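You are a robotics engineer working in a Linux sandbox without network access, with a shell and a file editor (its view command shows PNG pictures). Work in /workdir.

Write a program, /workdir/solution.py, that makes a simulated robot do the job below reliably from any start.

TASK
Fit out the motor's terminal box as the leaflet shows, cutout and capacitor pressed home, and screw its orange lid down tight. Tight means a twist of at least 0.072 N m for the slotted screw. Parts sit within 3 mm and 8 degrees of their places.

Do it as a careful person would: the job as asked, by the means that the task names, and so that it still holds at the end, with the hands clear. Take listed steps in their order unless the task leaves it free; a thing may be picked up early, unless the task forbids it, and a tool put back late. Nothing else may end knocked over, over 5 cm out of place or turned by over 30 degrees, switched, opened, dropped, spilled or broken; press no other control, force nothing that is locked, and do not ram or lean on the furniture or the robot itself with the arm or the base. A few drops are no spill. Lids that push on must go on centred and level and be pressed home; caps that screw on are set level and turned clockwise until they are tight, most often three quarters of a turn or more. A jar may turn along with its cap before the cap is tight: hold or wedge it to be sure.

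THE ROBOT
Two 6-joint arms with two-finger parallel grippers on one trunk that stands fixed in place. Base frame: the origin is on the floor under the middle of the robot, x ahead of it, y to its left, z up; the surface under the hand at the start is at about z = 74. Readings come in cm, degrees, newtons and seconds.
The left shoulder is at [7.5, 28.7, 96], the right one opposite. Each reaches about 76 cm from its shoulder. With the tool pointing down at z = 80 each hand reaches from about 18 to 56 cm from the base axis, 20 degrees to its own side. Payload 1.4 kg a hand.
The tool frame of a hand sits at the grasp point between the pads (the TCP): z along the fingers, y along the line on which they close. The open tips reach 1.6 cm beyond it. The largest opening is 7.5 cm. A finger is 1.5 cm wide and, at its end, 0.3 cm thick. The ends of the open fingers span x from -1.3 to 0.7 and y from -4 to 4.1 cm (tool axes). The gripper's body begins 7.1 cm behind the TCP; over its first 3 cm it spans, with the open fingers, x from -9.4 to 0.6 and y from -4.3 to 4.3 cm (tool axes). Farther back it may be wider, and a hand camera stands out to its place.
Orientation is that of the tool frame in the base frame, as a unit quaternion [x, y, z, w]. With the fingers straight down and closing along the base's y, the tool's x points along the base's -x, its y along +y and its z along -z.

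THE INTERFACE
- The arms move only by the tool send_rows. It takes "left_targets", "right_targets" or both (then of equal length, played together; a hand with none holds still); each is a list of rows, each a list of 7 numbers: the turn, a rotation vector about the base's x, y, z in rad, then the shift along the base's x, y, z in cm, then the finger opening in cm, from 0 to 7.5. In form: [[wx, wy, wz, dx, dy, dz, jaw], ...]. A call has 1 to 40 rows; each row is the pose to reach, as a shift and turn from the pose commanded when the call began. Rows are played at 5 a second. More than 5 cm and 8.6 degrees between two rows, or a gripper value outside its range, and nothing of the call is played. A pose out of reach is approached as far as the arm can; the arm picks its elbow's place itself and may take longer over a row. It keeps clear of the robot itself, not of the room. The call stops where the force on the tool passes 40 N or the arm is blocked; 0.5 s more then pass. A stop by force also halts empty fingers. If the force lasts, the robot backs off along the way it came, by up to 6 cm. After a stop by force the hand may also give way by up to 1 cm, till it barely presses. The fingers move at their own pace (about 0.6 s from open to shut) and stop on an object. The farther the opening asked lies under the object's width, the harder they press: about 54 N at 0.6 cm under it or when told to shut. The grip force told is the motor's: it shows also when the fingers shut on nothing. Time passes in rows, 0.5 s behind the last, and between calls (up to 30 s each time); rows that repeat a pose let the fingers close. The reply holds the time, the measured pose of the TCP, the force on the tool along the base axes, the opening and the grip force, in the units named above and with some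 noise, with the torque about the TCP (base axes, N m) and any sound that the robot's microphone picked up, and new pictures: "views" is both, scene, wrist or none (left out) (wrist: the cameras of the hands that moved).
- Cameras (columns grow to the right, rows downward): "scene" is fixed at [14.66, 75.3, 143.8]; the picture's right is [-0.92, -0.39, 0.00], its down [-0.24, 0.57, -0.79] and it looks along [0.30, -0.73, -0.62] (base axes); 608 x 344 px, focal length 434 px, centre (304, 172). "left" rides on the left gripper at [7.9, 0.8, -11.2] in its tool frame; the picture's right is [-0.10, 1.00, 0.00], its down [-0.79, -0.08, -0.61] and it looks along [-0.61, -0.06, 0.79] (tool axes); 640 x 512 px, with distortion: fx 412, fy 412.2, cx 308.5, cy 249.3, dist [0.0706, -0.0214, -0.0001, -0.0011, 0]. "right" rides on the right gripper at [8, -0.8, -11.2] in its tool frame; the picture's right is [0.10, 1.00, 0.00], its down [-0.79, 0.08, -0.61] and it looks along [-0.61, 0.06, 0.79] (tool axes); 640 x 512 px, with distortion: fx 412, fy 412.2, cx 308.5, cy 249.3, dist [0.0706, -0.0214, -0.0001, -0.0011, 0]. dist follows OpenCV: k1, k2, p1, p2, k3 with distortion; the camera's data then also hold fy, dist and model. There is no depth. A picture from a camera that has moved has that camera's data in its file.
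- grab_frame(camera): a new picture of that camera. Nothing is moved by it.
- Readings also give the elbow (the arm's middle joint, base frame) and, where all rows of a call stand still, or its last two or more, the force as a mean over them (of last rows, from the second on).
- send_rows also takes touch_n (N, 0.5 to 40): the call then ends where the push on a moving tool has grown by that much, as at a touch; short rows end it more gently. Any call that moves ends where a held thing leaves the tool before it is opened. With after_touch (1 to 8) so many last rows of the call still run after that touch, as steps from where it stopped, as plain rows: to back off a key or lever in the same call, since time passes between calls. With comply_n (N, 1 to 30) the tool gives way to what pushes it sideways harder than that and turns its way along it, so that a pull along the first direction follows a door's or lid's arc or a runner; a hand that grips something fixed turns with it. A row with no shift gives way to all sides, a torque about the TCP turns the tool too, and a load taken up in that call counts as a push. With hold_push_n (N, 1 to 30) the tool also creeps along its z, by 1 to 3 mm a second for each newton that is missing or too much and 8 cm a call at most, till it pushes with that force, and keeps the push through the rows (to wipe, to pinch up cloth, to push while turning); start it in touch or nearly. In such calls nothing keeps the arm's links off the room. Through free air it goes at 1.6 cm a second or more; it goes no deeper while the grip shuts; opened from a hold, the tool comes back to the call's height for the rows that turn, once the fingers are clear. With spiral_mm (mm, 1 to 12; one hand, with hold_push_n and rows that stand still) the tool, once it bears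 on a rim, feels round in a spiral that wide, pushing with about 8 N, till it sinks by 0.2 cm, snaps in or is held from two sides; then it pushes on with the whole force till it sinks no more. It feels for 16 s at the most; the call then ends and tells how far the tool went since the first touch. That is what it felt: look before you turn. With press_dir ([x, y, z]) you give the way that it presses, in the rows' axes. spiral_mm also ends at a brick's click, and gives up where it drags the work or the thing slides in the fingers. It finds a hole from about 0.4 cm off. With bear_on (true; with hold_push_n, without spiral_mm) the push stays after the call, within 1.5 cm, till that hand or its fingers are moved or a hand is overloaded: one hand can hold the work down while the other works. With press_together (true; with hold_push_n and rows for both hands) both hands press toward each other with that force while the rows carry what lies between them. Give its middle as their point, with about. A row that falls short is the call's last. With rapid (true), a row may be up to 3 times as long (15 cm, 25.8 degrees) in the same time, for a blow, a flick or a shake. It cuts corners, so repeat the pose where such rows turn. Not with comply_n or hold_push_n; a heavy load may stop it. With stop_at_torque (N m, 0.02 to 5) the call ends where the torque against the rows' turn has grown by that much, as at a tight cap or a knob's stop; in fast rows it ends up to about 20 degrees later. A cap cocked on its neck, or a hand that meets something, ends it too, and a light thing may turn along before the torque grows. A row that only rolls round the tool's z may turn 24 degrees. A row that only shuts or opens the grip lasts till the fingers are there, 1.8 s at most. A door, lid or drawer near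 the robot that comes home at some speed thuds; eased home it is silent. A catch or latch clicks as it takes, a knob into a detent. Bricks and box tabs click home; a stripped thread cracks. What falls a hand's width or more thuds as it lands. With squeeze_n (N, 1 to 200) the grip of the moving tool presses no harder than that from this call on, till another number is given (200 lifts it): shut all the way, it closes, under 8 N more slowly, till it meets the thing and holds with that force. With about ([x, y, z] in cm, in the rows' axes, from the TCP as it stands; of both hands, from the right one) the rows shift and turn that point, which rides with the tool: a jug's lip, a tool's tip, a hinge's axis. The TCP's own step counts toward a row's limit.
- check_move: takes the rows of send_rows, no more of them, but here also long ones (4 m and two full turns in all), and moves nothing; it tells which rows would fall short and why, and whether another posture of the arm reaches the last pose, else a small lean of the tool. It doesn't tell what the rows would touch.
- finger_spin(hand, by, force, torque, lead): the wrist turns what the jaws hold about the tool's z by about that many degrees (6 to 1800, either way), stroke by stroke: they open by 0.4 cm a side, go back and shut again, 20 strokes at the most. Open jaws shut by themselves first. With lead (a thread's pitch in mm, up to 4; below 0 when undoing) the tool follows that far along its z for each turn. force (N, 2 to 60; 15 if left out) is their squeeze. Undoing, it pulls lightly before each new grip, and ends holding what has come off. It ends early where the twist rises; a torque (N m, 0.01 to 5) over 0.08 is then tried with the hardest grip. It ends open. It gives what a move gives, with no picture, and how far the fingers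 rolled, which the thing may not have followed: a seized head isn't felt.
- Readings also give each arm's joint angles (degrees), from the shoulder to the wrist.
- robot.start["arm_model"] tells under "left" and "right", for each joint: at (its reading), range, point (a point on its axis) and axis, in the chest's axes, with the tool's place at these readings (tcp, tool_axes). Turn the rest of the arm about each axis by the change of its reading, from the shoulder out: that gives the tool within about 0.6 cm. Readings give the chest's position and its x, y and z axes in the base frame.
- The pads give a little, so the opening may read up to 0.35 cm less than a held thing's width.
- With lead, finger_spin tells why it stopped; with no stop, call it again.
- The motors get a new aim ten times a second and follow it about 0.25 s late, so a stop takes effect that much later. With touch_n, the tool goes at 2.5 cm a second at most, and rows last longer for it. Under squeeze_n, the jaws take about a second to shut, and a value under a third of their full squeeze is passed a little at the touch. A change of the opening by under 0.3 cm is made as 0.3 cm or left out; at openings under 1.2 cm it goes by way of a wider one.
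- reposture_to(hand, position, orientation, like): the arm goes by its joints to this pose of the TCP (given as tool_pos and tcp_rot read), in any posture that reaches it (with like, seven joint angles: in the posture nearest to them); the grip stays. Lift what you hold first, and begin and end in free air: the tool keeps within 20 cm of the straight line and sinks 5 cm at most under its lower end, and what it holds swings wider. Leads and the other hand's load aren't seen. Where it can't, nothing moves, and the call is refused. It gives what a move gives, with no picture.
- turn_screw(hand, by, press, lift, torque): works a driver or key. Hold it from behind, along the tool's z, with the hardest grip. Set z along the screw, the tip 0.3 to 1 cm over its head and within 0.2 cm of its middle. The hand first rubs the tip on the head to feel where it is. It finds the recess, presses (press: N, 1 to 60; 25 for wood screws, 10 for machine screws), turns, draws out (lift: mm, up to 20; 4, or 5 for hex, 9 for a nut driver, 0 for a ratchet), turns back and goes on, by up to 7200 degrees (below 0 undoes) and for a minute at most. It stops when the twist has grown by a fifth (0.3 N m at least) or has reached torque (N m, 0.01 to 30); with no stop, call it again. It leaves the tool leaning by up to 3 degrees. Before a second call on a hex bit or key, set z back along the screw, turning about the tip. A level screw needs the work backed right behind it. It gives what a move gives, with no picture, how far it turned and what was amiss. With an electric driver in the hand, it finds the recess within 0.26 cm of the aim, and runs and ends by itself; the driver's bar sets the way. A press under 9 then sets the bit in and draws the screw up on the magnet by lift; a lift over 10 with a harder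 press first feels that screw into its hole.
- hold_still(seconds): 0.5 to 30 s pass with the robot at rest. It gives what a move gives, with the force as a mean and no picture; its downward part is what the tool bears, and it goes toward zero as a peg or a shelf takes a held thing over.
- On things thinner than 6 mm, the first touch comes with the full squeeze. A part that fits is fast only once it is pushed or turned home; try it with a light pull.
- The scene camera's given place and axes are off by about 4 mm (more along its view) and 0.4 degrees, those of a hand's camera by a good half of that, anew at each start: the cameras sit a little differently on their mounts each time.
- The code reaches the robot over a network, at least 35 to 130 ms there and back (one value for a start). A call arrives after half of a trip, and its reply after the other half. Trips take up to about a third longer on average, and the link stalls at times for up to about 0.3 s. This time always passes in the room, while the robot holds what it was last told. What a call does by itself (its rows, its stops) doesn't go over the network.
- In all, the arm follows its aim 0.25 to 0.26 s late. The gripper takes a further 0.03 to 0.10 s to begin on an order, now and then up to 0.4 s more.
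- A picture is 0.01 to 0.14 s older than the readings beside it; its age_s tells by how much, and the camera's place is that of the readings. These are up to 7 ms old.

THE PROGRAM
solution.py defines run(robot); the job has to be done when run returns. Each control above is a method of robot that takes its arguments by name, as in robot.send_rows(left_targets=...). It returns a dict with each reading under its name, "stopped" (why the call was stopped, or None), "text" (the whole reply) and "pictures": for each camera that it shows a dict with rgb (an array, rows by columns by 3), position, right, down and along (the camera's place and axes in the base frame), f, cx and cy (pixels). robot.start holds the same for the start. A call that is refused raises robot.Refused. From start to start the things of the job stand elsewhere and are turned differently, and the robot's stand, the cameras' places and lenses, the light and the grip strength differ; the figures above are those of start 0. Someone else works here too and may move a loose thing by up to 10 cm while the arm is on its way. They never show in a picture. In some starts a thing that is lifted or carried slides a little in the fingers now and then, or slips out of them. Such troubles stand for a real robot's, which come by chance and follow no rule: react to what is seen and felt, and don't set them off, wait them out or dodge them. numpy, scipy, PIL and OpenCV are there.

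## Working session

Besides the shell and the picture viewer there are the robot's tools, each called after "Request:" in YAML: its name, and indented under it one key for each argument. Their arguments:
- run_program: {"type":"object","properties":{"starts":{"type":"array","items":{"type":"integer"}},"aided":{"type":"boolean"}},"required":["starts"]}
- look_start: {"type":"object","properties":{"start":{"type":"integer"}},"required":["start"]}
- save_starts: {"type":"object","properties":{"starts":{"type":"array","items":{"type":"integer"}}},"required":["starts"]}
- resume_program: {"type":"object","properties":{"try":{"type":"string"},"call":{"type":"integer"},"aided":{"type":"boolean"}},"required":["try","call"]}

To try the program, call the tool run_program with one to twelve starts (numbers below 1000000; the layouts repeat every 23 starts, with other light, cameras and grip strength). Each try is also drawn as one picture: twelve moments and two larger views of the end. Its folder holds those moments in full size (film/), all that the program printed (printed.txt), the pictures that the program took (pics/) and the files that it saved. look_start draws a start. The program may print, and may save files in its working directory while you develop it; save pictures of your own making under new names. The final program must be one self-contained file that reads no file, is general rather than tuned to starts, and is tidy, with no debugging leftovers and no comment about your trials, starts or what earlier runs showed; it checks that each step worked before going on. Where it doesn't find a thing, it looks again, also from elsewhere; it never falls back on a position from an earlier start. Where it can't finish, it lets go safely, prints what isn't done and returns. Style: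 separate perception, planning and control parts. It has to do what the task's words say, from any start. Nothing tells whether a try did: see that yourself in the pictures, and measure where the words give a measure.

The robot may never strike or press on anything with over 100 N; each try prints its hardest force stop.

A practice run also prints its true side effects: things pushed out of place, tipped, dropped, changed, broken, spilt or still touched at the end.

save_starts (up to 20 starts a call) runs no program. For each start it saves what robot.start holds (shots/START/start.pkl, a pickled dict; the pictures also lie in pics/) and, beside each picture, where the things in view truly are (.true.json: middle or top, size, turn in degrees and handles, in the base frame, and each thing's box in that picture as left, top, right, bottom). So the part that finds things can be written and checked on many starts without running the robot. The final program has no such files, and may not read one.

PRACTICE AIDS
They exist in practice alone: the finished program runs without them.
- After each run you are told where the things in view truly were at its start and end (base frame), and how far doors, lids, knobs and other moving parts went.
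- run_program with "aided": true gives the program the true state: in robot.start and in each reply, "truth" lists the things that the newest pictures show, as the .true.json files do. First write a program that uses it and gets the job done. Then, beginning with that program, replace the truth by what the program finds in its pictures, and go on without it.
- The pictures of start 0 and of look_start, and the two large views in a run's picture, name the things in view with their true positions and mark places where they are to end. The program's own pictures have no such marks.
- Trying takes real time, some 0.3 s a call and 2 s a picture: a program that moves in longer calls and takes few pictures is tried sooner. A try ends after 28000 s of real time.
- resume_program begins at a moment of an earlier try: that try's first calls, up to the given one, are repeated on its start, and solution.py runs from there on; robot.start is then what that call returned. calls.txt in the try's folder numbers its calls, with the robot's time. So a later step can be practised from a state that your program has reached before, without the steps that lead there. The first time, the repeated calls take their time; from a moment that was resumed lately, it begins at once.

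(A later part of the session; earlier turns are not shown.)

```bash
cd /workdir; cat src/40_planning.py
```

```text
# ======================================================================================
# Planning: what is in the way, free paths, viewpoints, grasps and regrasps.
# ======================================================================================

FAR, BENCH_SPARE, BENCH_RISE = 4.0, 1.2, 2.5
STROKE_OPENING, STROKE_LIFT = 1.8, 1.5
JOINT_REACH = np.array([40.0, 40.0, 35.0, 22.0, 16.0, 10.0])


class Obstacle:
    """A cuboid whose edges along its z may be rounded, as far as to a cylinder."""

    def __init__(self, pose, half, rounding=0.0):
        self.pose, self.half, self.rounding = pose, np.array(half, float), rounding
        self.extent = np.abs(pose[:3, :3]) @ self.half

    def distance(self, points):
        out = np.abs((points - self.pose[:3, 3]) @ self.pose[:3, :3]) - self.half
        section = out[:, :2] + self.rounding
        side = np.linalg.norm(np.maximum(section, 0), axis=1) + np.minimum(section.max(1), 0) - self.rounding
        return np.hypot(np.maximum(side, 0), np.maximum(out[:, 2], 0)) + np.minimum(np.maximum(side, out[:, 2]), 0)


def bounds(pose, points):
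    low, high = np.min(points, 0), np.max(points, 0)
    return Obstacle(pose @ frame(pos=(low + high) / 2), (high - low) / 2)


def part_obstacles(part, pose):
    if part is CAPACITOR:
        return [Obstacle(pose @ frame(rx(90), (0, -0.2, 0)), (1.5, 1.5, 3.1), 1.5)]
    return [bounds(pose, solid) for solid in part.shape.solids] if part is LID else [bounds(pose, part.shape.points)]


def motor_obstacles(box):
    def barrel(y0, y1, radius):
        return Obstacle(box @ frame(rx(90), (0, (y0 + y1) / 2, -8.3)), (radius, radius, (y1 - y0) / 2), radius)

    things = [barrel(-7, 7, 5.7), barrel(7, 10, 5.0), barrel(-9.6, -7, 3.6), barrel(-11.8, -9, 0.8)]
    things += [bounds(box, MOTOR_FOOT)] + [bounds(box, s) for s in BOX.solids]
    things += [Obstacle(box @ shift(x, y, -1.2), (0.6, 0.6, 1.2), 0.6) for x, y, _ in HOLES]
    things += [bounds(box, cuboid(-0.9, 0.9, -1.1, 1.1, -0.6, 0) + SOCKET)]
    for side in (-1, 1):
        things += [bounds(box, cuboid(x - 0.25, x + 0.25, side, side * 1.8, 0, 2.1) + CLIPS) for x in (-1.65, 1.65)]
    return things


STAND = [
    bounds(np.eye(4), PLATFORM.points),
    Obstacle(shift(-3, 0, 130), (4, 4, 42), 4),
    Obstacle(shift(5, 0, 60), (9, 9, 27), 9),
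]


def ball_grid(xs, ys, z, radius):
    return [(x, y, z, radius) for x in xs for y in ys]


def hand_balls(name, opening):
    """Spheres (x, y, z, radius) in the tool's frame that stand for the fingers, the gripper and its camera."""
    sections, balls = np.vstack([FINGER, FINGER_ROOT[1:]])[::-1], []
    for z in (1.37, 1.0, 0.55, 0.0, -0.7, -1.5, -2.4, -3.5, -4.8, -6.2):
        back, front, thick = (np.interp(z, sections[:, 0], sections[:, k]) for k in (1, 2, 3))
        count = int(np.ceil((front - back - thick) / max(0.45, 0.9 * thick))) + 1
        xs = np.linspace(back + thick / 2, front - thick / 2, count)
        balls += ball_grid(xs, np.array([-1, 1]) * (opening + thick) / 2, z, thick / 2 * (1 if z > -1 else 1.25))
    balls += ball_grid(np.linspace(-8.3, -0.5, 4), np.linspace(-3.3, 3.3, 4), -8.5, 1.9)
    camera = CAMERA_MOUNT[name][:3, 3] - CAMERA_MOUNT[name][:3, 2]
    balls += [(*camera, 2.4), (-4.4, 0, -12.5, 3.7), (-4.4, 0, -16.6, 4.0)]
    return np.array(balls + ball_grid((0.8, 2.8, 4.8), (camera[1] / 2,), -12.0, 1.1))


def carried_balls(part, grip):
    axes = [np.linspace(a, b, int((b - a) / 1.6) + 2) for a, b in zip(part.low, part.high)]
    points = np.stack(np.meshgrid(*axes), -1).reshape(-1, 3)
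    return np.c_[apply(grip, points), np.full(len(points), 0.1)]


def place_balls(arm, postures, balls):
    """Centres and radii of the hand's spheres and then the arm's, for an array of postures."""
    tool, axes, joints = arm.chain(postures)
    shoulder, elbow, pitch, wrist = (joints[:, k] for k in (1, 2, 3, 4))
    links = [wrist + 4.5 * axes[:, 4], pitch] + [pitch + t * (elbow - pitch) for t in (0.2, 0.4, 0.6, 0.8, 1)]
    links += [shoulder + t * (elbow - shoulder) for t in (0.7, 0.45, 0.2)]
    radii = np.r_[balls[:, 3], 3.3, 4.5, 4, 4, 4.5, 5, 5, 4, 4, 4]
    return np.concatenate([apply(tool, balls[:, :3]), np.stack(links, 1)], 1), radii


def arm_obstacles(arm, posture, opening):
    """An arm at rest, for the other one to keep away from."""
    tool, _, joints = arm.chain(posture)
    things = [bounds(tool, cuboid(-9.4, 1, -3 - opening / 2, 3 + opening / 2, -20, TIP_Z))]
    things += [bounds(tool, cuboid(0, 11, -3, 3, -14.5, -9.5))]
    for a, b in zip(joints[1:4], joints[2:5]):
        turn = Rotation.align_vectors([b - a], [Z])[0].as_matrix()
        things.append(Obstacle(frame(turn, (a + b) / 2), (5.5, 5.5, np.linalg.norm(b - a) / 2 + 5), 5.5))
    return things


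class Space:
    """The room in which one arm may move."""

    def __init__(self, arm, obstacles, floor=TABLE_Z):
        self.arm, self.name, self.obstacles, self.floor = arm, arm.name, STAND + list(obstacles), floor

    def distance(self, points, reach):
        """How far points are from the nearest obstacle, where that is less than reach."""
        gap = np.full(len(points), float(reach))
        low, high = points.min(0) - reach, points.max(0) + reach
        for thing in self.obstacles:
            centre = thing.pose[:3, 3]
            if np.all(centre + thing.extent > low) and np.all(centre - thing.extent < high):
                near = np.flatnonzero(np.abs(points[:, 2] - centre[2]) < thing.extent[2] + reach)
                near = near[np.all(np.abs(points[near, :2] - centre[:2]) < thing.extent[:2] + reach, 1)]
                gap[near] = np.minimum(gap[near], thing.distance(points[near]))
        return gap

    def gaps(self, postures, balls):
        """The clearance of each of the hand's spheres, then of the arm's, for each posture."""
        centres, radii = place_balls(self.arm, postures, balls)
        gap = self.distance(centres.reshape(-1, 3), FAR + 5).reshape(centres.shape[:2])
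        gap = np.minimum(gap, centres[..., 2] - self.floor)
        hand = slice(0, len(balls))
        for own in (centres[:, -1:], centres[:, -2:-1], centres[:, -3:-2], self.arm.base - 2 * Z):
            gap[:, hand] = np.minimum(gap[:, hand], np.linalg.norm(centres[:, hand] - own, axis=2) - 5.5)
        return np.minimum(gap - radii, FAR)[:, :-1]

    def clearance(self, postures, balls):
        return self.gaps(np.atleast_2d(postures), balls).min(1)

    def strain(self, postures):
        """A cost that grows towards the joints' limits and a straight elbow; infinite beyond them."""
        room = self.arm.room(postures)
        bend = np.degrees(postures[..., 2] - JOINT_LOW[2])
        cost = (np.maximum(12 - room, 0) / 6) ** 2 + (np.maximum(30 - bend, 0) / 15) ** 2
        return np.where(room > 3, cost, np.inf)

    def work_cost(self, tools, opening, touch=0.1):
        """The cost of working at these tool poses; only the fingertips may come as close as touch."""
        postures = self.arm.solve(tools)
        cost = self.strain(postures)
        open_ = np.flatnonzero(np.isfinite(cost))
        if len(open_):
            balls = hand_balls(self.name, opening)
            need = np.r_[np.interp(balls[:, 2], (-7, -2, 0.5), (0.6, 0.3, touch)), np.full(9, 1.0)]
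            spare = (self.gaps(postures[open_], balls) - need) / (need + 0.3 - touch)
            least = spare.min(1)
            cost[open_] += np.where(least > 0, 1.5 * np.maximum(1 - least, 0) ** 2, np.inf)
        return cost


def resampled(path, step):
    """Postures at even steps along a path, with its two ends."""
    way = np.r_[0, np.cumsum(np.linalg.norm(np.diff(path, axis=0) * JOINT_REACH, axis=1))]
    at = np.linspace(0, way[-1], int(way[-1] / step) + 2)
    return np.stack([np.interp(at, way, angles) for angles in np.transpose(path)], 1)


def between(a, b):
    return resampled([a, b], 1.5)[1:]


class Route:
    """The search for postures from start to goal that keep a margin, except near these two."""

    def __init__(self, space, start, goal, balls, margin, rng):
        self.space, self.balls, self.margin, self.rng = space, balls, margin, rng
        self.ends = np.array([start, goal])
        self.at_ends = space.clearance(self.ends, balls) - 0.15

    def free_count(self, steps):
        """How many of these postures are free before the first that is not."""
        away = np.linalg.norm((steps[:, None] - self.ends) * JOINT_REACH, axis=2)
        need = np.minimum(self.margin, (self.at_ends + 0.06 * self.margin * away).min(1))
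        for begin in range(0, len(steps), 12):
            blocked = self.space.clearance(steps[begin : begin + 12], self.balls) < need[begin : begin + 12]
            if blocked.any():
                return begin + blocked.argmax()
        return len(steps)

    def grow(self, tree, target):
        """Extends a tree of paths towards a posture; returns the share of the way that it got."""
        path = min(tree, key=lambda p: np.linalg.norm((p[-1] - target) * JOINT_REACH))
        steps = between(path[-1], target)
        count = self.free_count(steps)
        if count:
            tree.append(np.vstack([path, steps if count == len(steps) else steps[: count * 2 // 3 + 1]]))
        return count / len(steps)

    def straightened(self, path):
        """A path with as few detours of any joint as random short cuts leave."""
        for _ in range(80):
            i, j = np.sort(np.clip(self.rng.integers(-5, len(path) + 5, 2), 0, len(path) - 1))
            joints = self.rng.random(6) < self.rng.choice([0.3, 0.7, 1.0])
            if j - i > 2 and joints.any():
                cut = resampled(np.where(joints, np.linspace(path[i], path[j], j - i + 1), path[i : j + 1]), 1.5)
                if self.free_count(cut) == len(cut):
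                    path = np.vstack([path[:i], cut, path[j + 1 :]])
        return path

    def find(self, rounds):
        trees = [[end[None]] for end in self.ends]
        if self.grow(trees[0], self.ends[1]) == 1:
            return self.ends
        low, high = self.space.arm.limits()
        low, high = np.minimum(low + 0.07, self.ends.min(0)), np.maximum(high - 0.07, self.ends.max(0))
        for k in range(rounds):
            own, other, spread = trees[k % 2], trees[1 - k % 2], self.rng.choice([0.15, 0.4, 0.9])
            target = np.clip(self.ends[k % 2] + self.rng.normal(0, spread, 6) - (0, spread, 0, 0, 0, 0), low, high)
            if self.grow(own, target) > 0 and self.grow(other, own[-1][-1]) == 1:
                return resampled(self.straightened(np.vstack([trees[0][-1], trees[1][-1][-2::-1]])), 2.8)
        return None


def plan_path(space, start, goal, balls, rng):
    for margin, rounds in ((3.0, 120), (1.8, 250), (0.9, 400)):
        path = Route(space, start, goal, balls, margin, rng).find(rounds)
        if path is not None:
            return path
    return None


Grasps = collections.namedtuple("Grasps", "tool width cost")


@functools.lru_cache(maxsize=None)
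def all_grasps(part):
    """All ways to hold a part: the tool's pose in the part's frame, the width and a cost for each."""
    tools, widths, costs = [], [], []
    for rank, (axis, width, centres) in enumerate(part.holds):
        across = unit(np.cross(axis, X if axis[1] else Y))
        for side in (axis, -axis):
            turns = np.array([np.cross(side, across), side, across]).T @ ry(np.arange(0, 360, 5))
            for off_centre, centre in enumerate(centres):
                for shallow, (x, z) in enumerate(part.pads):
                    tools.append(frame(turns, centre - turns @ (x, 0, z)))
                    widths += [width] * len(turns)
                    costs += [0.3 * rank + 0.4 * shallow + 0.6 * (off_centre > 0)] * len(turns)
    return Grasps(np.vstack(tools), np.array(widths), np.array(costs))


def lean_cost(tools):
    """Upright tools are preferred, and those whose camera looks down on the work."""
    lean = np.degrees(np.arccos(np.clip(-tools[..., 2, 2], -1, 1)))
    sight = np.degrees(np.arccos(np.clip(0.5 * tools[..., 2, 0] - 0.866 * tools[..., 2, 2], -1, 1)))
    return np.where(lean < 66, (lean / 40) ** 2 + (sight / 65) ** 4, np.inf)


class Station:
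    """A pose at which a part is taken or left, with the jaws' spare opening and the height to come from."""

    def __init__(self, pose, spare, rise, touch=0.1):
        self.pose, self.spare, self.rise, self.touch = pose, spare, rise, touch

    def rough_costs(self, space, grasps):
        tools = self.pose @ grasps.tool
        cost = lean_cost(tools)
        open_ = np.flatnonzero(np.isfinite(cost))
        cost[open_] += space.strain(space.arm.solve(tools[open_]))
        return cost

    def costs(self, space, grasps, wanted):
        """The cost of each wanted grasp here, with the straight way up from it."""
        cost = np.where(wanted, self.rough_costs(space, grasps), np.inf)
        for width in np.unique(grasps.width):
            opening = min(width + self.spare, FULL_OPENING)
            for height, weight in ((0, 1.0), (self.rise, 0.3), (self.rise / 3, 0.0)):
                open_ = np.flatnonzero(np.isfinite(cost) & (grasps.width == width))
                more = space.work_cost(shift(z=height) @ self.pose @ grasps.tool[open_], opening, self.touch)
                cost[open_] += np.where(np.isfinite(more), weight * np.minimum(more, 99), np.inf)
        return cost


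def on_bench(part, pose):
    return Station(pose, BENCH_SPARE, BENCH_RISE, -0.05 if part is SCREW else 0.15)


def bench_stops(part, rests, space, clutter, box, count=12):
    """Stations at some free places of the bench that are easy to reach, in every direction that fits."""
    steps, core = np.arange(-36, 37, 2), min(part.radius, part.high[0] + 1.5)
    places = np.array([(x, y, 0) for x in steps for y in steps]) + (*box[:2, 3], TABLE_Z + 1)
    places = places[clutter.bare_around(places, int(core) + 3)]
    room = space.distance(places, 20)
    reach = np.min([np.linalg.norm((places - base)[:, :2], axis=1) for base in ARM_BASE.values()], 0)
    merit = np.where(room > core + 1.5, np.minimum(room - core, 10) - 0.3 * np.abs(reach - 35), -np.inf)
    poses, body = [], carried_balls(part, np.eye(4))[:, :3]
    for _ in range(count):
        if np.isfinite(merit).any():
            place = places[merit.argmax()]
            merit[np.linalg.norm(places - place, axis=1) < 7] = -np.inf
            poses += [part.resting(rest, place, yaw) for yaw in range(0, 360, 30) for rest in rests]
    return [on_bench(part, pose) for pose in poses if space.distance(apply(pose, body), 3).min() > 1.5]


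class Move:
    """One pick and place: by which hand, with which grasp, and whereto. The jaws come with the tool at a pose in
    the part's frame; if that is askew, they turn the part as they shut and it ends with another grip."""

    def __init__(self, hand, tool, width, target, final, cost):
        self.hand, self.tool, self.width, self.target, self.final, self.cost = hand, tool, width, target, final, cost
        self.grip, self.opening, self.askew, self.sink = inverse(tool), min(width + BENCH_SPARE, FULL_OPENING), False, 0.0


def plan_moves(part, source, goals, stops, spaces, bias=0.0):
    """The cheapest chain of moves from a station to one of the goals, by way of stops on the bench if needed."""
    grasps = all_grasps(part)
    own = np.tile(grasps.cost + 4.0, len(spaces))
    everything = np.ones(len(own), bool)

    def exact(station, wanted):
        return np.concatenate([station.costs(s, grasps, w) for s, w in zip(spaces, np.split(wanted, len(spaces)))])

    def move(column, target, final, cost):
        hand, index = divmod(column, len(grasps.cost))
        return Move(spaces[hand].name, grasps.tool[index], grasps.width[index], target, final, cost)

    take = exact(source, everything) + own + bias
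    at_goals = np.array([exact(goal, everything) for goal in goals])
    leave = 2 * at_goals.min(0)
    if not (np.isfinite(take).any() and np.isfinite(leave).any()):
        return None
    column = int(np.argmin(take + leave))
    best = [move(column, goals[at_goals[:, column].argmin()], True, (take + leave)[column])]
    if best[0].cost < take.min() + leave.min() + 4.0:
        return best
    stops = stops()
    table = np.array([np.concatenate([s.rough_costs(space, grasps) for space in spaces]) for s in stops])
    checked = np.zeros(len(stops), bool)
    for most in (2, 3, 4):
        while len(stops):
            held, rested = [take], []
            for _ in range(most - 1):
                rested.append((held[-1] + table).min(1))
                held.append((rested[-1][:, None] + table).min(0) + own)
            column = int(np.argmin(held[-1] + leave))
            cost = (held[-1] + leave)[column]
            if not cost < best[0].cost:
                break
            moves, used = [move(column, goals[at_goals[:, column].argmin()], True, cost)], []
            for before, at_stop in zip(held[-2::-1], rested[::-1]):
                used.append(int(np.argmin(at_stop + table[:, column])))
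                column = int(np.argmin(before + table[used[-1]]))
                moves.insert(0, move(column, stops[used[-1]], False, cost))
            if checked[used].all():
                best = moves
                break
            for row in set(used):
                if not checked[row]:
                    table[row], checked[row] = exact(stops[row], np.isfinite(table[row])), True
        if np.isfinite(best[0].cost):
            return best
    return None


def skewed_pinches(thing, space, width, rng, count=25000):
    """Random ways to pinch a lying part askew with the fingertips clear of the bench: the tool's poses, the
    grips that the part ends with, and their costs."""
    part, grasps = thing.part, all_grasps(thing.part)
    level = np.flatnonzero((grasps.width == width) & (np.abs((thing.pose @ grasps.tool)[:, 2, 1]) < 0.3))
    if not len(level):
        return (np.zeros((0, 4, 4)),) * 2 + (np.zeros(0),)
    chosen = rng.choice(level, count)
    square, (tilt, yaw) = thing.pose @ grasps.tool[chosen], rng.uniform(-1, 1, (2, count))
    facing, pivot = rz(heading(square[:, :3, 1].T)), apply(square, [Z])[:, 0]
    most = (18, 28) if part is LID else (58, 50)
    turn = rz(most[1] * yaw) @ facing @ ry(most[0] * tilt) @ np.swapaxes(facing, 1, 2)
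    tools = frame(turn, pivot) @ frame(pos=-pivot) @ square
    lowest = apply(tools, finger_shape(width).points)[..., 2].min(1)
    back = frame(pos=np.outer(np.maximum(TABLE_Z - lowest, 0) / np.minimum(tools[:, 2, 2], -0.1), Z))
    tools, grips = tools @ back, inverse(grasps.tool[chosen] @ back)
    depth = apply(grips, part.holds[0][2][:1])[:, 0, 2] * (part is not LID)
    cost = grasps.cost[chosen] + 5 * tilt**2 + 5 * yaw**2 + 8 * np.maximum(depth - 1.2, 0) + lean_cost(tools) / 2
    keep = np.flatnonzero((depth < TIP_Z + 0.1) & np.isfinite(cost))
    cost = cost[keep] + space.strain(space.arm.solve(tools[keep]))
    keep, cost = keep[np.argsort(cost)], np.sort(cost)
    return tools[keep][np.isfinite(cost)], grips[keep][np.isfinite(cost)], cost[np.isfinite(cost)]


def plan_fetch(thing, stops, spaces, rng):
    """A move that brings a part which cannot be gripped squarely to a better place on the bench; or None."""
    options = []
    for space, width in itertools.product(spaces, np.unique(all_grasps(thing.part).width)):
        tools, grips, cost = (column[:2500] for column in skewed_pinches(thing, space, width, rng))
        cost = cost + space.work_cost(tools, width, -0.05)
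        crowded = Space(space.arm, space.obstacles + part_obstacles(thing.part, thing.pose))
        for opening in np.unique(np.minimum(width + np.array([1.2, 1.8, 2.6]), FULL_OPENING)):
            sink = (opening - width) / 2 * np.abs(tools[:, 2, 1])
            total = cost + opening - width
            for height in (0.3, BENCH_RISE):
                open_ = np.isfinite(total)
                total[open_] += crowded.work_cost(frame(pos=np.outer(sink[open_] + height, Z)) @ tools[open_], opening, 0.25) / 2
            options += [(total[k], space, tools[k], grips[k], width, opening, sink[k]) for k in np.argsort(total)[:8]]
    for cost, space, tool, grip, width, opening, sink in sorted(options, key=first):
        stop = easiest_stop(stops, space, grip, width) if np.isfinite(cost) else None
        if stop:
            move = Move(space.name, inverse(thing.pose) @ shift(z=sink) @ tool, width, stop, False, cost)
            move.grip, move.opening, move.askew, move.sink = grip, opening, True, sink
            return move
    return None


def easiest_stop(stops, space, grip, width):
    """The station at which a part that is held like this is best set down, upright if possible; or None."""
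    grasp = Grasps(inverse(grip)[None], np.array([width]), [0])
    costs = [stop.costs(space, grasp, True)[0] + 3 * (stop.pose[2, 2] < 0.9) for stop in stops]
    return stops[int(np.argmin(costs))] if np.isfinite(costs).any() else None


def viewpoints(space, target, distances, opening, rng, steepest=50.0, aim=(0.0, -0.27), count=2500, keep=300):
    """Postures from which the hand's camera has a free view of a point, each with a cost."""
    slant, around, spin = steepest * np.sqrt(rng.random(count)), *rng.uniform(0, 360, (2, count))
    camera = rz(around) @ ry(180 - slant) @ rz(spin)
    sight = camera @ unit(np.array([*aim, 1.0]))
    distance = rng.uniform(*distances, count)
    eyes = target - sight * distance[:, None]
    postures = space.arm.solve(frame(camera, eyes) @ inverse(CAMERA_MOUNT[space.name]))
    cost = space.strain(postures) + (np.degrees(np.arccos(-sight[:, 2])) / steepest) ** 2 + distance / distances[1]
    keep = np.argsort(cost)[: min(keep, np.isfinite(cost).sum())]
    if not len(keep):
        return postures[:0], cost[:0]
    postures, cost, eyes = postures[keep], cost[keep], eyes[keep]
    way = target + (eyes - target)[:, None] * np.linspace(0.2, 1, 12)[:, None]
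    in_sight = space.distance(way.reshape(-1, 3), 2).reshape(len(eyes), -1).min(1) > 1.2
    good = in_sight & (space.clearance(postures, hand_balls(space.name, opening)) > 2.5)
    return postures[good], cost[good]


def spread_out(postures, cost, count, used=()):
    """Some of the postures, as unlike each other and the used ones as can be had cheaply."""
    chosen = list(used)
    for _ in range(min(count, len(postures))):
        apart = np.linalg.norm(postures[:, None] - np.array(chosen), axis=2).min(1) if chosen else 0
        chosen.append(postures[np.argmax(apart - 0.25 * cost)])
    return chosen[len(used) :]


def tour(postures, start):
    left = list(postures)
    while left:
        start = left.pop(int(np.argmin(np.linalg.norm((np.array(left) - start) * JOINT_REACH, axis=1))))
        yield start


def in_sight(view, camera, points, box):
    """Which points on the bench a camera with this view's lens would show clearly."""
    local, eye = apply(inverse(camera), points), camera[:3, 3]
    distance = np.linalg.norm(local, axis=1)
    clear = (local[:, 2] > 1) & (distance < 55) & (eye[2] - points[:, 2] > 0.55 * distance)
    clear &= view.sees(view.lens(local), 20)
    into_box = inverse(box)
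    clear[clear] = ~PLATFORM.hides(points[clear], eye, -1.5)
    clear[clear] = ~MOTOR.hides(apply(into_box, points[clear]), apply(into_box, [eye])[0], -1.5)
    return clear


def plan_sweep(spaces, lenses, views, points, box, rng, times=2, most=16):
    """Postures for each arm from which, together with the views so far, the points are all seen often enough."""
    wanted = np.full(len(points), times) - sum(in_sight(view, view.pose, points, box).astype(int) for view in views)
    options = []
    for space in spaces:
        postures = np.radians(rng.uniform((-110, -45, 40, 0, -50, -110), (110, 55, 130, 85, 50, 110), (2500, 6)))
        postures = postures[space.strain(postures) < 1]
        postures = postures[space.clearance(postures, hand_balls(space.name, FULL_OPENING)) > 2.5][:350]
        cameras = space.arm.forward(postures) @ CAMERA_MOUNT[space.name]
        options += [(space.name, q, in_sight(lenses[space.name], c, points, box)) for q, c in zip(postures, cameras)]
    chosen = {space.name: [] for space in spaces}
    for _ in range(most):
        gains = np.array([seen for _, _, seen in options]) @ np.maximum(wanted, 0) ** 2
        if gains.max() < 6:
            break
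        name, posture, seen = options.pop(int(gains.argmax()))
        chosen[name].append(posture)
        wanted = wanted - seen
    return chosen


def fingertips(tilt):
    """The pose of a leaning tool whose fingertips rest on the origin, with their pads' lowest part above it."""
    rot = DOWN @ ry(tilt)
    corners = np.array([(x, 0, z) for z, *edges, _ in FINGER[:2] for x in edges]) @ rot.T
    along = np.interp(tilt, (-45, -20, -8, 0, 8, 20, 43), (0.57, 0.4, 0.2, 0, -0.3, -0.5, -0.8))
    pad = rot @ (along, 0, np.interp(tilt, (20, 43), (TIP_Z, 1.2)))
    return frame(rot, (-pad[0], 0, -corners[:, 2].min()))


def plan_press(spaces, top, newtons, opening):
    """The arm and the tool's pose for pressing on a pose's origin; None if there is none. Fingers that are
    not shut stand on both sides of its y axis."""
    yaws = [yaw for yaw in range(0, 360, 10) if not opening or abs(wrap(yaw - 90, 180)) <= 30]
    tools = top @ np.array([frame(rz(yaw)) @ fingertips(tilt) for yaw in yaws for tilt in range(-40, 31, 5)])
    point, options = top[:3, 3], []
    for space in spaces:
        postures = space.arm.solve(tools)
        give = space.arm.give(postures, point, newtons)
        cost = lean_cost(tools) + space.strain(postures + give) + 3 * np.linalg.norm(give, axis=1)
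        for height in (0.3, 3.0):
            cost += space.work_cost(shift(z=height) @ tools, opening)
        options.append((cost.min(), space.name, tools[cost.argmin()]))
    cost, name, tool = min(options, key=first)
    return (name, tool) if np.isfinite(cost) else None


def plan_strokes(spaces, hole):
    """The arm and the tool's poses for the longest clockwise turn of a screw's head; None if it is too short."""
    yaws, options = np.arange(720, 0, -5), [(30, None)]
    for space in spaces:
        for tilt in range(-45, 46, 5):
            tools = frame(rz(yaws), hole) @ fingertips(tilt)
            cost = sum(space.work_cost(shift(z=z) @ tools[:72], STROKE_OPENING, 0.1) for z in (0.3, STROKE_LIFT))
            smooth = np.abs(np.diff(space.arm.solve(tools), axis=0, prepend=0)).max(1) < 0.3
            runs, count = ndimage.label(np.tile(np.isfinite(cost), 2) & smooth)
            for run in (np.flatnonzero(runs == k + 1)[:40] for k in range(count)):
                merit = 5 * (len(run) - 1) / (1 + 0.02 * cost[run % 72].mean() + 0.1 * (tilt > 0))
                options.append((merit, (space.name, tools[run])))
    return max(options, key=first)[1]


class Doubt:
    """Guesses at how far a held part truly is from where the pictures put it, which is least sure along the line
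    of sight. Each touch-down that is stopped makes some of them less likely."""

    def __init__(self, sight, rng, count=2500):
        self.errors = rng.normal(0, 0.04, (count, 3)) + 0.11 * rng.standard_t(3, (count, 1)) * sight
        self.weights = np.full(count, 1 / count)

    def stopped_at(self, offset, ledges):
        truly = offset + self.errors
        aside = np.linalg.norm(truly[:, :2], axis=1)
        on_ledge = sum(np.exp(-0.5 * ((truly[:, 2] - ledge) / 0.06) ** 2) for ledge in ledges)
        jammed = (truly[:, 2] < max(ledges)) & (aside < 0.2)
        self.weights *= (0.15 + ramp(aside, 0.03, 0.12)) * on_ledge + 0.08 * jammed + 0.004
        self.weights /= self.weights.sum()

    def aim(self, rng):
        """The seeming offset at which the part most likely is right over its seat."""
        tried = self.errors[rng.choice(len(self.errors), 150, p=self.weights)]
        near = np.exp(-np.sum((tried[:, None, :2] - self.errors[:, :2]) ** 2, 2) / (2 * 0.06**2)) * self.weights
        best = near[near.sum(1).argmax()]
        return -best @ self.errors / best.sum()
```

```bash
cd /workdir; cat src/50_control.py src/60_job.py
```

```text
# ======================================================================================
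# Control of one arm. Poses and postures are true ones: the readings corrected by the calibration.
# ======================================================================================

PLAY = np.radians(1.1)


class Trouble(Exception):
    """A step went wrong in a way that looking again and starting over may mend."""


class Stopped(Trouble):
    """The robot ended a call early."""


class Missing(Trouble):
    """A part was not found, or something else is wrong that starting over will not mend."""


class Hand:
    def __init__(self, robot, name):
        self.robot, self.name = robot, name
        self.told, self.arm, self.mount, self.wood = Arm(name), Arm(name), CAMERA_MOUNT[name], None
        self.snapped, self.anchored = False, True
        self.take(robot.start)
        self.command, self.lead = self.read.copy(), np.zeros(6)
        self.jaw = float(np.clip(self.opening, 0, FULL_OPENING))

    def take(self, reply):
        """Fuses the rounded joint angles and the rounded tool pose of a reply."""
        name, side = self.name, 1 if self.name == "left" else -1
        angles = np.radians(reply[name + "_joint angles"])[[0, 1, 3, 4, 5, 6]]
        joints = (angles - (0, 0, 0, 0, np.pi / 2, 0)) * (-side, 1, 1, 1, side, side)
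        tool = frame(Rotation.from_quat(reply[name + "_tcp_rot"]).as_matrix(), reply[name + "_tool_pos"])
        model = self.told.forward(joints)
        miss = np.r_[log_rot(tool[:3, :3] @ model[:3, :3].T), tool[:3, 3] - model[:3, 3], np.zeros(6)]
        scale = np.r_[[1e-3] * 3, [7e-3] * 3, [6e-4] * 6]
        rows = np.vstack([self.told.jacobian(joints), np.eye(6)]) / scale[:, None]
        self.read = joints + np.linalg.lstsq(rows, miss / scale, rcond=None)[0]
        self.opening, self.force = reply[name + "_opening"], np.array(reply[name + "_force"])
        self.reply = reply

    @property
    def posture(self):
        return self.read + self.arm.error(self.read)

    @property
    def pose(self):
        return self.arm.forward(self.posture)

    def play(self, commands, jaws, **options):
        """Plays one row for each command (joint angles as they are read)."""
        origin, tools = self.told.forward(self.command), self.told.forward(np.array(commands))
        rows = np.c_[log_rot(tools[:, :3, :3] @ origin[:3, :3].T), tools[:, :3, 3] - origin[:3, 3], jaws]
        self.take(self.robot.send_rows(**{self.name + "_targets": rows.tolist()}, **options))
        self.command, self.jaw = commands[-1], jaws[-1]
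        self.snapped |= "snap" in self.reply["text"] or "click" in self.reply["text"]
        if self.reply["stopped"] or "out of reach" in self.reply["text"]:
            reason = self.reply["stopped"] or f"a pose was out of the {self.name} arm's reach"
            self.anchor()
            raise Stopped(reason)

    def anchor(self):
        """Commands the pose that is read. Rows count from the commanded pose, which a stop leaves unknown."""
        self.command, self.lead, self.anchored = self.read.copy(), np.zeros(6), False
        tool = self.told.forward(self.command)
        pose = {"position": tool[:3, 3].tolist(), "orientation": Rotation.from_matrix(tool[:3, :3]).as_quat().tolist()}
        with contextlib.suppress(self.robot.Refused):
            self.take(self.robot.reposture_to(hand=self.name, like=list(self.reply[self.name + "_joint angles"]), **pose))
            self.anchored = not self.reply["stopped"]

    def send(self, commands, pace=1.0, **options):
        """Goes through commands, split into rows of a length that the robot takes."""
        rows, last = [], self.command
        for command in commands:
            probe = self.told.forward(last + (command - last) * np.linspace(0, 1, 9)[:, None])
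            length = np.linalg.norm(np.diff(probe[:, :3, 3], axis=0), axis=1).max() * 8 / 3.5
            turn = max(angle_between(probe[:-1], probe[1:]).max() * 8 / 8.0, np.degrees(np.abs(command - last).max()) / 9.0)
            count = int(max(length, turn) / pace) + 1
            rows += [last + (command - last) * k / count for k in range(1, count + 1)]
            last = command
        for first in range(0, len(rows), 20):
            self.play(rows[first : first + 20], [self.jaw] * len(rows[first : first + 20]), **options)

    def rest(self, rows=2):
        self.send([self.command] * rows)

    def follow(self, postures, pace=1.0, **options):
        self.send([q - self.arm.error(q - self.arm.offsets) + self.lead for q in postures], pace, **options)

    def reach(self, pose, pace=0.5, **options):
        """Goes straight to a pose."""
        here = self.pose
        turn, way = log_rot(pose[:3, :3] @ here[:3, :3].T), pose[:3, 3] - here[:3, 3]
        count = int(max(np.linalg.norm(way) / 3.0, np.degrees(np.linalg.norm(turn)) / 6.0) / pace) + 1
        shares = np.arange(1, count + 1) / count
        poses = np.array([frame(exp_rot(s * turn) @ here[:3, :3], here[:3, 3] + s * way) for s in shares])
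        self.follow(self.arm.solve(poses), **options)

    def settle(self, pose, tolerance=(0.08, 0.08, 0.2), tries=4, point=(0, 0, TIP_Z)):
        """Goes to a pose in free air and corrects the command till the arm has come to rest close to it."""
        goal = self.arm.solve(pose)
        for _ in range(tries):
            self.reach(pose)
            miss = (apply(pose, [point]) - apply(self.pose, [point]))[0]
            if np.all(np.abs(miss) < tolerance) and angle_between(pose, self.pose) < 1.0:
                return True
            self.lead = np.clip(self.lead + 0.7 * (goal - self.posture), -0.08, 0.08)
        return False

    def dip(self, pose, high, low):
        """Rises to one height over a pose and comes straight down to another. Every joint comes in from the same
        side each time, so that friction and play shift the landing by the same amount."""
        line = self.arm.solve(np.array([shift(z=z) @ pose for z in np.linspace(high, low, int((high - low) / 0.25) + 2)]))
        way = (line[0] - line[-1]) / (high - low)
        aside = np.where(way > 0, 1, -1) * np.maximum(PLAY - 0.7 * np.abs(way), 0) * (1, 0.3, 0, 0, 1, 1)
        self.lead = np.zeros(6)
        self.follow([line[0], line[0] + aside, line[0] + aside, line[0] + 0.3 * aside, line[0], *line, line[-1]])

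    def land(self, pose, high, low, tries=6):
        """Dips over a pose till the readings say that the tool is right above it; returns the pose commanded."""
        command = pose
        for count in range(tries):
            self.dip(command, high, low)
            miss = twist(inverse(self.pose) @ shift(z=low) @ pose)
            if np.linalg.norm(miss * (6, 6, 6, 1, 1, 0.4)) < 0.05 + 0.015 * count:
                break
            command = command @ from_twist(miss / (1 + 0.3 * count))
        return command

    def bear(self, pose, point, newtons, rows=2):
        """Pushes straight down at a point: each joint is commanded on by as much as it gives under that load."""
        posture = self.arm.solve(pose)
        self.follow([posture + self.arm.give(posture, point, newtons)] * rows, 0.5)

    def ease(self):
        """Takes back whatever the arm presses with."""
        self.lead = np.zeros(6)
        self.follow([self.posture], 0.5)

    def set_jaw(self, opening, squeeze=200):
        self.jaw = float(np.clip(opening, 0, FULL_OPENING))
        self.send([self.command], squeeze_n=squeeze)

    def look(self):
        view = View(self.robot.grab_frame(camera=self.name)["pictures"][self.name])
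        view.read = self.told.solve(view.pose @ inverse(CAMERA_MOUNT[self.name]))
        view.hand, view.opening = self.name, self.opening
        return self.place(view)

    def place(self, view):
        """Gives one of this hand's views the camera pose that the present calibration implies."""
        view.tool = self.arm.forward(view.read + self.arm.error(view.read))
        view.pose, view.wood = view.tool @ self.mount, self.wood
        view.blind = view.paint(finger_shape(view.opening, np.vstack([FINGER, FINGER_ROOT[1:]])), view.tool, 3)
        view.blind[BODY_ROW:] = True
        return view


# ======================================================================================
# The job.
# ======================================================================================

PARKED = {"left": np.radians([50, -25, 105, 70, 0, 0]), "right": np.radians([-50, -25, 105, 70, 0, 0])}
ABOVE_ALL = TABLE_Z + 22
HARDEST_PRESS, TIGHT_TORQUE, STROKE_PRESS = 37, 0.12, 0.25


class Workcell:
    """The two arms and all that is known about the bench; moves the arms through free air and looks."""

    def __init__(self, robot):
        self.robot, self.rng = robot, np.random.default_rng(0)
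        self.hands = {name: Hand(robot, name) for name in HANDS}
        self.usable, self.out = list(self.hands.values()), list(self.hands.values())
        self.box, self.clutter, self.scene = None, None, None
        self.loose, self.placed, self.views, self.sightings = [], [], [], {}
        self.load, self.lost = None, []

    def space(self, hand, without=None, planned=True):
        """The room for a hand, with the other arm parked or, if not planned ahead, where it is."""
        other = next(h for h in self.hands.values() if h is not hand)
        things = arm_obstacles(other.arm, PARKED[other.name] if planned else other.posture, FULL_OPENING)
        if self.box is not None:
            things += motor_obstacles(self.box)
        if self.clutter is None:
            return Space(hand.arm, things, ABOVE_ALL)
        things += [o for part, seat in self.placed for o in part_obstacles(part, self.box @ seat)]
        things += [o for thing in self.loose if thing is not without for o in part_obstacles(thing.part, thing.pose)]
        return Space(hand.arm, things + [self.clutter])

    def drive(self, hand, posture):
        if not hand.anchored:
            hand.anchor()
        balls = hand_balls(hand.name, max(hand.jaw, hand.opening))
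        if self.load and self.load.hand is hand:
            balls = np.vstack([balls, carried_balls(self.load.part, self.load.grip)])
        path = plan_path(self.space(hand, planned=False), hand.posture, posture, balls, self.rng)
        if path is None:
            raise Trouble(f"no free path for the {hand.name} arm")
        hand.lead = np.zeros(6)
        hand.follow([*path[1:], posture, posture, posture])

    def park(self, hand):
        if hand in self.out:
            self.drive(hand, PARKED[hand.name])
            self.out.remove(hand)

    def travel(self, hand, posture):
        """Moves a hand to a posture, with the other one out of the way."""
        for other in [h for h in self.out if h is not hand]:
            self.park(other)
        self.out = [hand]
        self.drive(hand, posture)

    def visit(self, hand, postures):
        """Takes a picture from each of the postures that can be reached."""
        hand.jaw, views = FULL_OPENING, []
        for posture in tour(postures, hand.posture):
            try:
                self.travel(hand, posture)
            except Trouble:
                continue
            views.append(hand.look())
        return views

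    def view_box(self, hand, count):
        space, middle = self.space(hand), self.box[:3, 3] - Z
        for distances in ((21, 32), (30, 45)):
            postures, cost = viewpoints(space, middle, distances, FULL_OPENING, self.rng, 55, count=5000, keep=1500)
            if len(postures) > 10:
                break
        used = [view.read for view, fit in self.sightings.items() if fit and view.hand == hand.name]
        self.views += self.visit(hand, spread_out(postures, cost, count, used))

    def calibrate(self):
        """Fits both arms' models and the box's pose to all pictures so far."""
        for hand in self.hands.values():
            own = [view for view in self.views if view.hand == hand.name]
            if len(own) > 2:
                hand.mount = find_mount(own[-12:])
        for view in self.views:
            if view not in self.sightings:
                fit = sight_box(self.hands[view.hand].place(view))
                self.sightings[view] = fit and Fit(inverse(view.pose) @ fit.pose, fit.information)
        seen = {view: fit for view, fit in self.sightings.items() if fit}
        if not seen:
            raise Trouble("the terminal box is not where it was seen")
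        poses = np.array([view.pose @ fit.pose for view, fit in seen.items()])
        apart = np.linalg.norm(poses[:, None, :3, 3] - poses[:, :3, 3], axis=2) + angle_between(poses[:, None], poses) / 3
        middle = int(apart.sum(1).argmin())
        seen = dict(item for item, near in zip(seen.items(), apart[middle] < 12) if near)
        self.box = frame(rz(heading(poses[middle, :3, 0])), (*poses[middle, :2, 3], RIM_Z))
        rows = [(view.hand, view.read, self.hands[view.hand].mount @ fit.pose, fit) for view, fit in seen.items()]
        arms, self.box, misses = calibrate(rows, self.box)
        for hand in self.hands.values():
            hand.arm = arms[hand.name]
            hand.wood = wood_colour([view for view in self.views if view.hand == hand.name], self.box)
        for view in self.views:
            self.hands[view.hand].place(view)
        good = [row[0] for row, miss in zip(rows, misses) if miss < 6]
        self.usable = [hand for hand in self.hands.values() if good.count(hand.name) > 1]
        return misses

    def find_box(self):
        """Looks for the box with the scene camera and, if that doesn't show it, with the hands' cameras."""
        self.scene = View(self.robot.grab_frame(camera="scene")["pictures"]["scene"])
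        score, pose = max((search_box(v) for v in (self.scene, View(self.robot.start["pictures"]["scene"]))), key=first)
        for bearing in (0, -35, 35, -70, 70):
            for hand in self.hands.values():
                if score > 0.45:
                    self.box = pose
                    return
                self.views += self.visit(hand, [np.radians([bearing, -15, 85, 70, 0, 0])])
                score, pose = search_box(self.views[-1])
        raise Trouble("the terminal box was not found")

    def bench_points(self, spacing=4.0, radius=44.0):
        steps = np.arange(-radius, radius + 1, spacing)
        points = np.array([(x, y, 0) for x in steps for y in steps if np.hypot(x, y) < radius])
        points += (*self.box[:2, 3], TABLE_Z)
        reach = np.min([np.linalg.norm(points[:, :2] - base[:2], axis=1) for base in ARM_BASE.values()], 0)
        return points[(reach < 78) & (points[:, 0] > 8)]

    def lenses(self):
        return {view.hand: view for view in self.views if view.opening > FULL_OPENING - 0.5}

    def survey(self):
        for hand in self.hands.values():
            self.park(hand)
        self.find_box()
        for hand in self.hands.values():
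            self.view_box(hand, 5)
        self.calibrate()
        spaces = [self.space(hand) for hand in self.usable]
        sweep = plan_sweep(spaces, self.lenses(), self.views, self.bench_points(), self.box, self.rng)
        for hand in sorted(self.usable, key=lambda h: h not in self.out):
            self.views += self.visit(hand, sweep[hand.name])
        self.calibrate()

    def map_bench(self, wanted):
        self.clutter, self.loose = Clutter(self.box), []
        self.take_stock(self.study(self.views), wanted)

    def study(self, views):
        """Enters pictures into the map, and returns the groups of spots that they show."""
        spots = []
        for view in views:
            self.clutter.carve(view)
            spots += find_spots(view, self.box)
        self.clutter.rebuild()
        return group_spots([spot for spot in spots if self.clutter.on_top(spot.place)])

    def take_stock(self, groups, wanted):
        found = assign([g for g in groups if not any(thing.shows_as(g[0]) for thing in self.loose)], wanted, self.box)
        for thing in found:
            self.clutter.explain(thing.part.shape, thing.pose)
        self.clutter.rebuild()
        self.loose += found
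        return found

    def look_at(self, place, distance, earlier=(), along=None, hands=None):
        """A picture of a place from a side unlike those of earlier ones, if possible along a level direction."""
        for distances in ((distance, 1.3 * distance), (1.3 * distance, 2 * distance), (2 * distance, 55)):
            options = []
            for hand in hands or self.usable:
                postures, cost = viewpoints(self.space(hand), place, distances, FULL_OPENING, self.rng, count=4000)
                sights = unit(place - (hand.arm.forward(postures) @ hand.mount)[:, :3, 3])
                cost += 0.01 * np.linalg.norm((postures - hand.posture) * JOINT_REACH, axis=1) + 0.4 * (hand not in self.out)
                for view in earlier:
                    cost += 3 * np.exp(-8 * np.sum((sights - unit(place - view.pose[:3, 3])) ** 2, 1))
                if along is not None:
                    cost -= 4 * np.minimum(np.abs(sights @ along), 0.65)
                options += [(cost[k], hand, postures[k]) for k in np.argsort(cost)[:2]]
            for _, hand, posture in sorted(options, key=first):
                seen = self.visit(hand, [posture])
                if seen:
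                    return seen[0]
        raise Trouble(f"no view of {np.round(place[:2])} can be had")

    def inspect(self, thing):
        """Looks at a loose part from close by till it is clear how it lies; returns whether it is still there."""
        part, views, spots, seen = thing.part, [], [], None
        for _ in range(4):
            along = thing.pose[:3, 1] if part is CAPACITOR else None
            views.append(self.look_at(thing.pose[:3, 3], max(17, 3.2 * part.radius), views, along))
            spots += [g[0] for g in self.study(views[-1:]) if thing.shows_as(g[0])]
            seen = spots and recognise(sorted(spots, key=lambda spot: -spot.clearness), part, self.box)
            if seen and seen.score > 0.6 and seen.lead > (0.1 if part is CAPACITOR else 0.03):
                break
            if not seen and len(views) > 1:
                break
        if not seen or seen.score < 0.55:
            self.lose(thing)
            return False
        thing.rest, thing.pose = seen.rest, seen.pose
        return True

    def lose(self, thing):
        self.loose.remove(thing)
        self.lost.append(thing.pose[:3, 3])

    def search(self, part):
        """Looks for a part around the place where something was lost, and then all over the bench."""
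        views = []
        while self.lost:
            place = np.array([*self.lost.pop()[:2], TABLE_Z])
            for _ in range(3):
                with contextlib.suppress(Trouble):
                    views.append(self.look_at(place, 28, views))
                if self.take_stock(self.study(views), [part]):
                    return
        sweep = plan_sweep([self.space(h) for h in self.usable], self.lenses(), views, self.bench_points(), self.box, self.rng)
        for hand in sorted(self.usable, key=lambda h: h not in self.out):
            views += self.visit(hand, sweep[hand.name])
        self.take_stock(self.study(views), [part])

    def locate(self, part):
        """A loose part of this kind that has just been seen from close by."""
        for searches in range(3):
            if searches:
                self.search(part)
            for thing in sorted((t for t in self.loose if t.part is part), key=lambda t: -t.score):
                if self.inspect(thing):
                    return thing
        raise Missing(f"no {part.name} was found")
```

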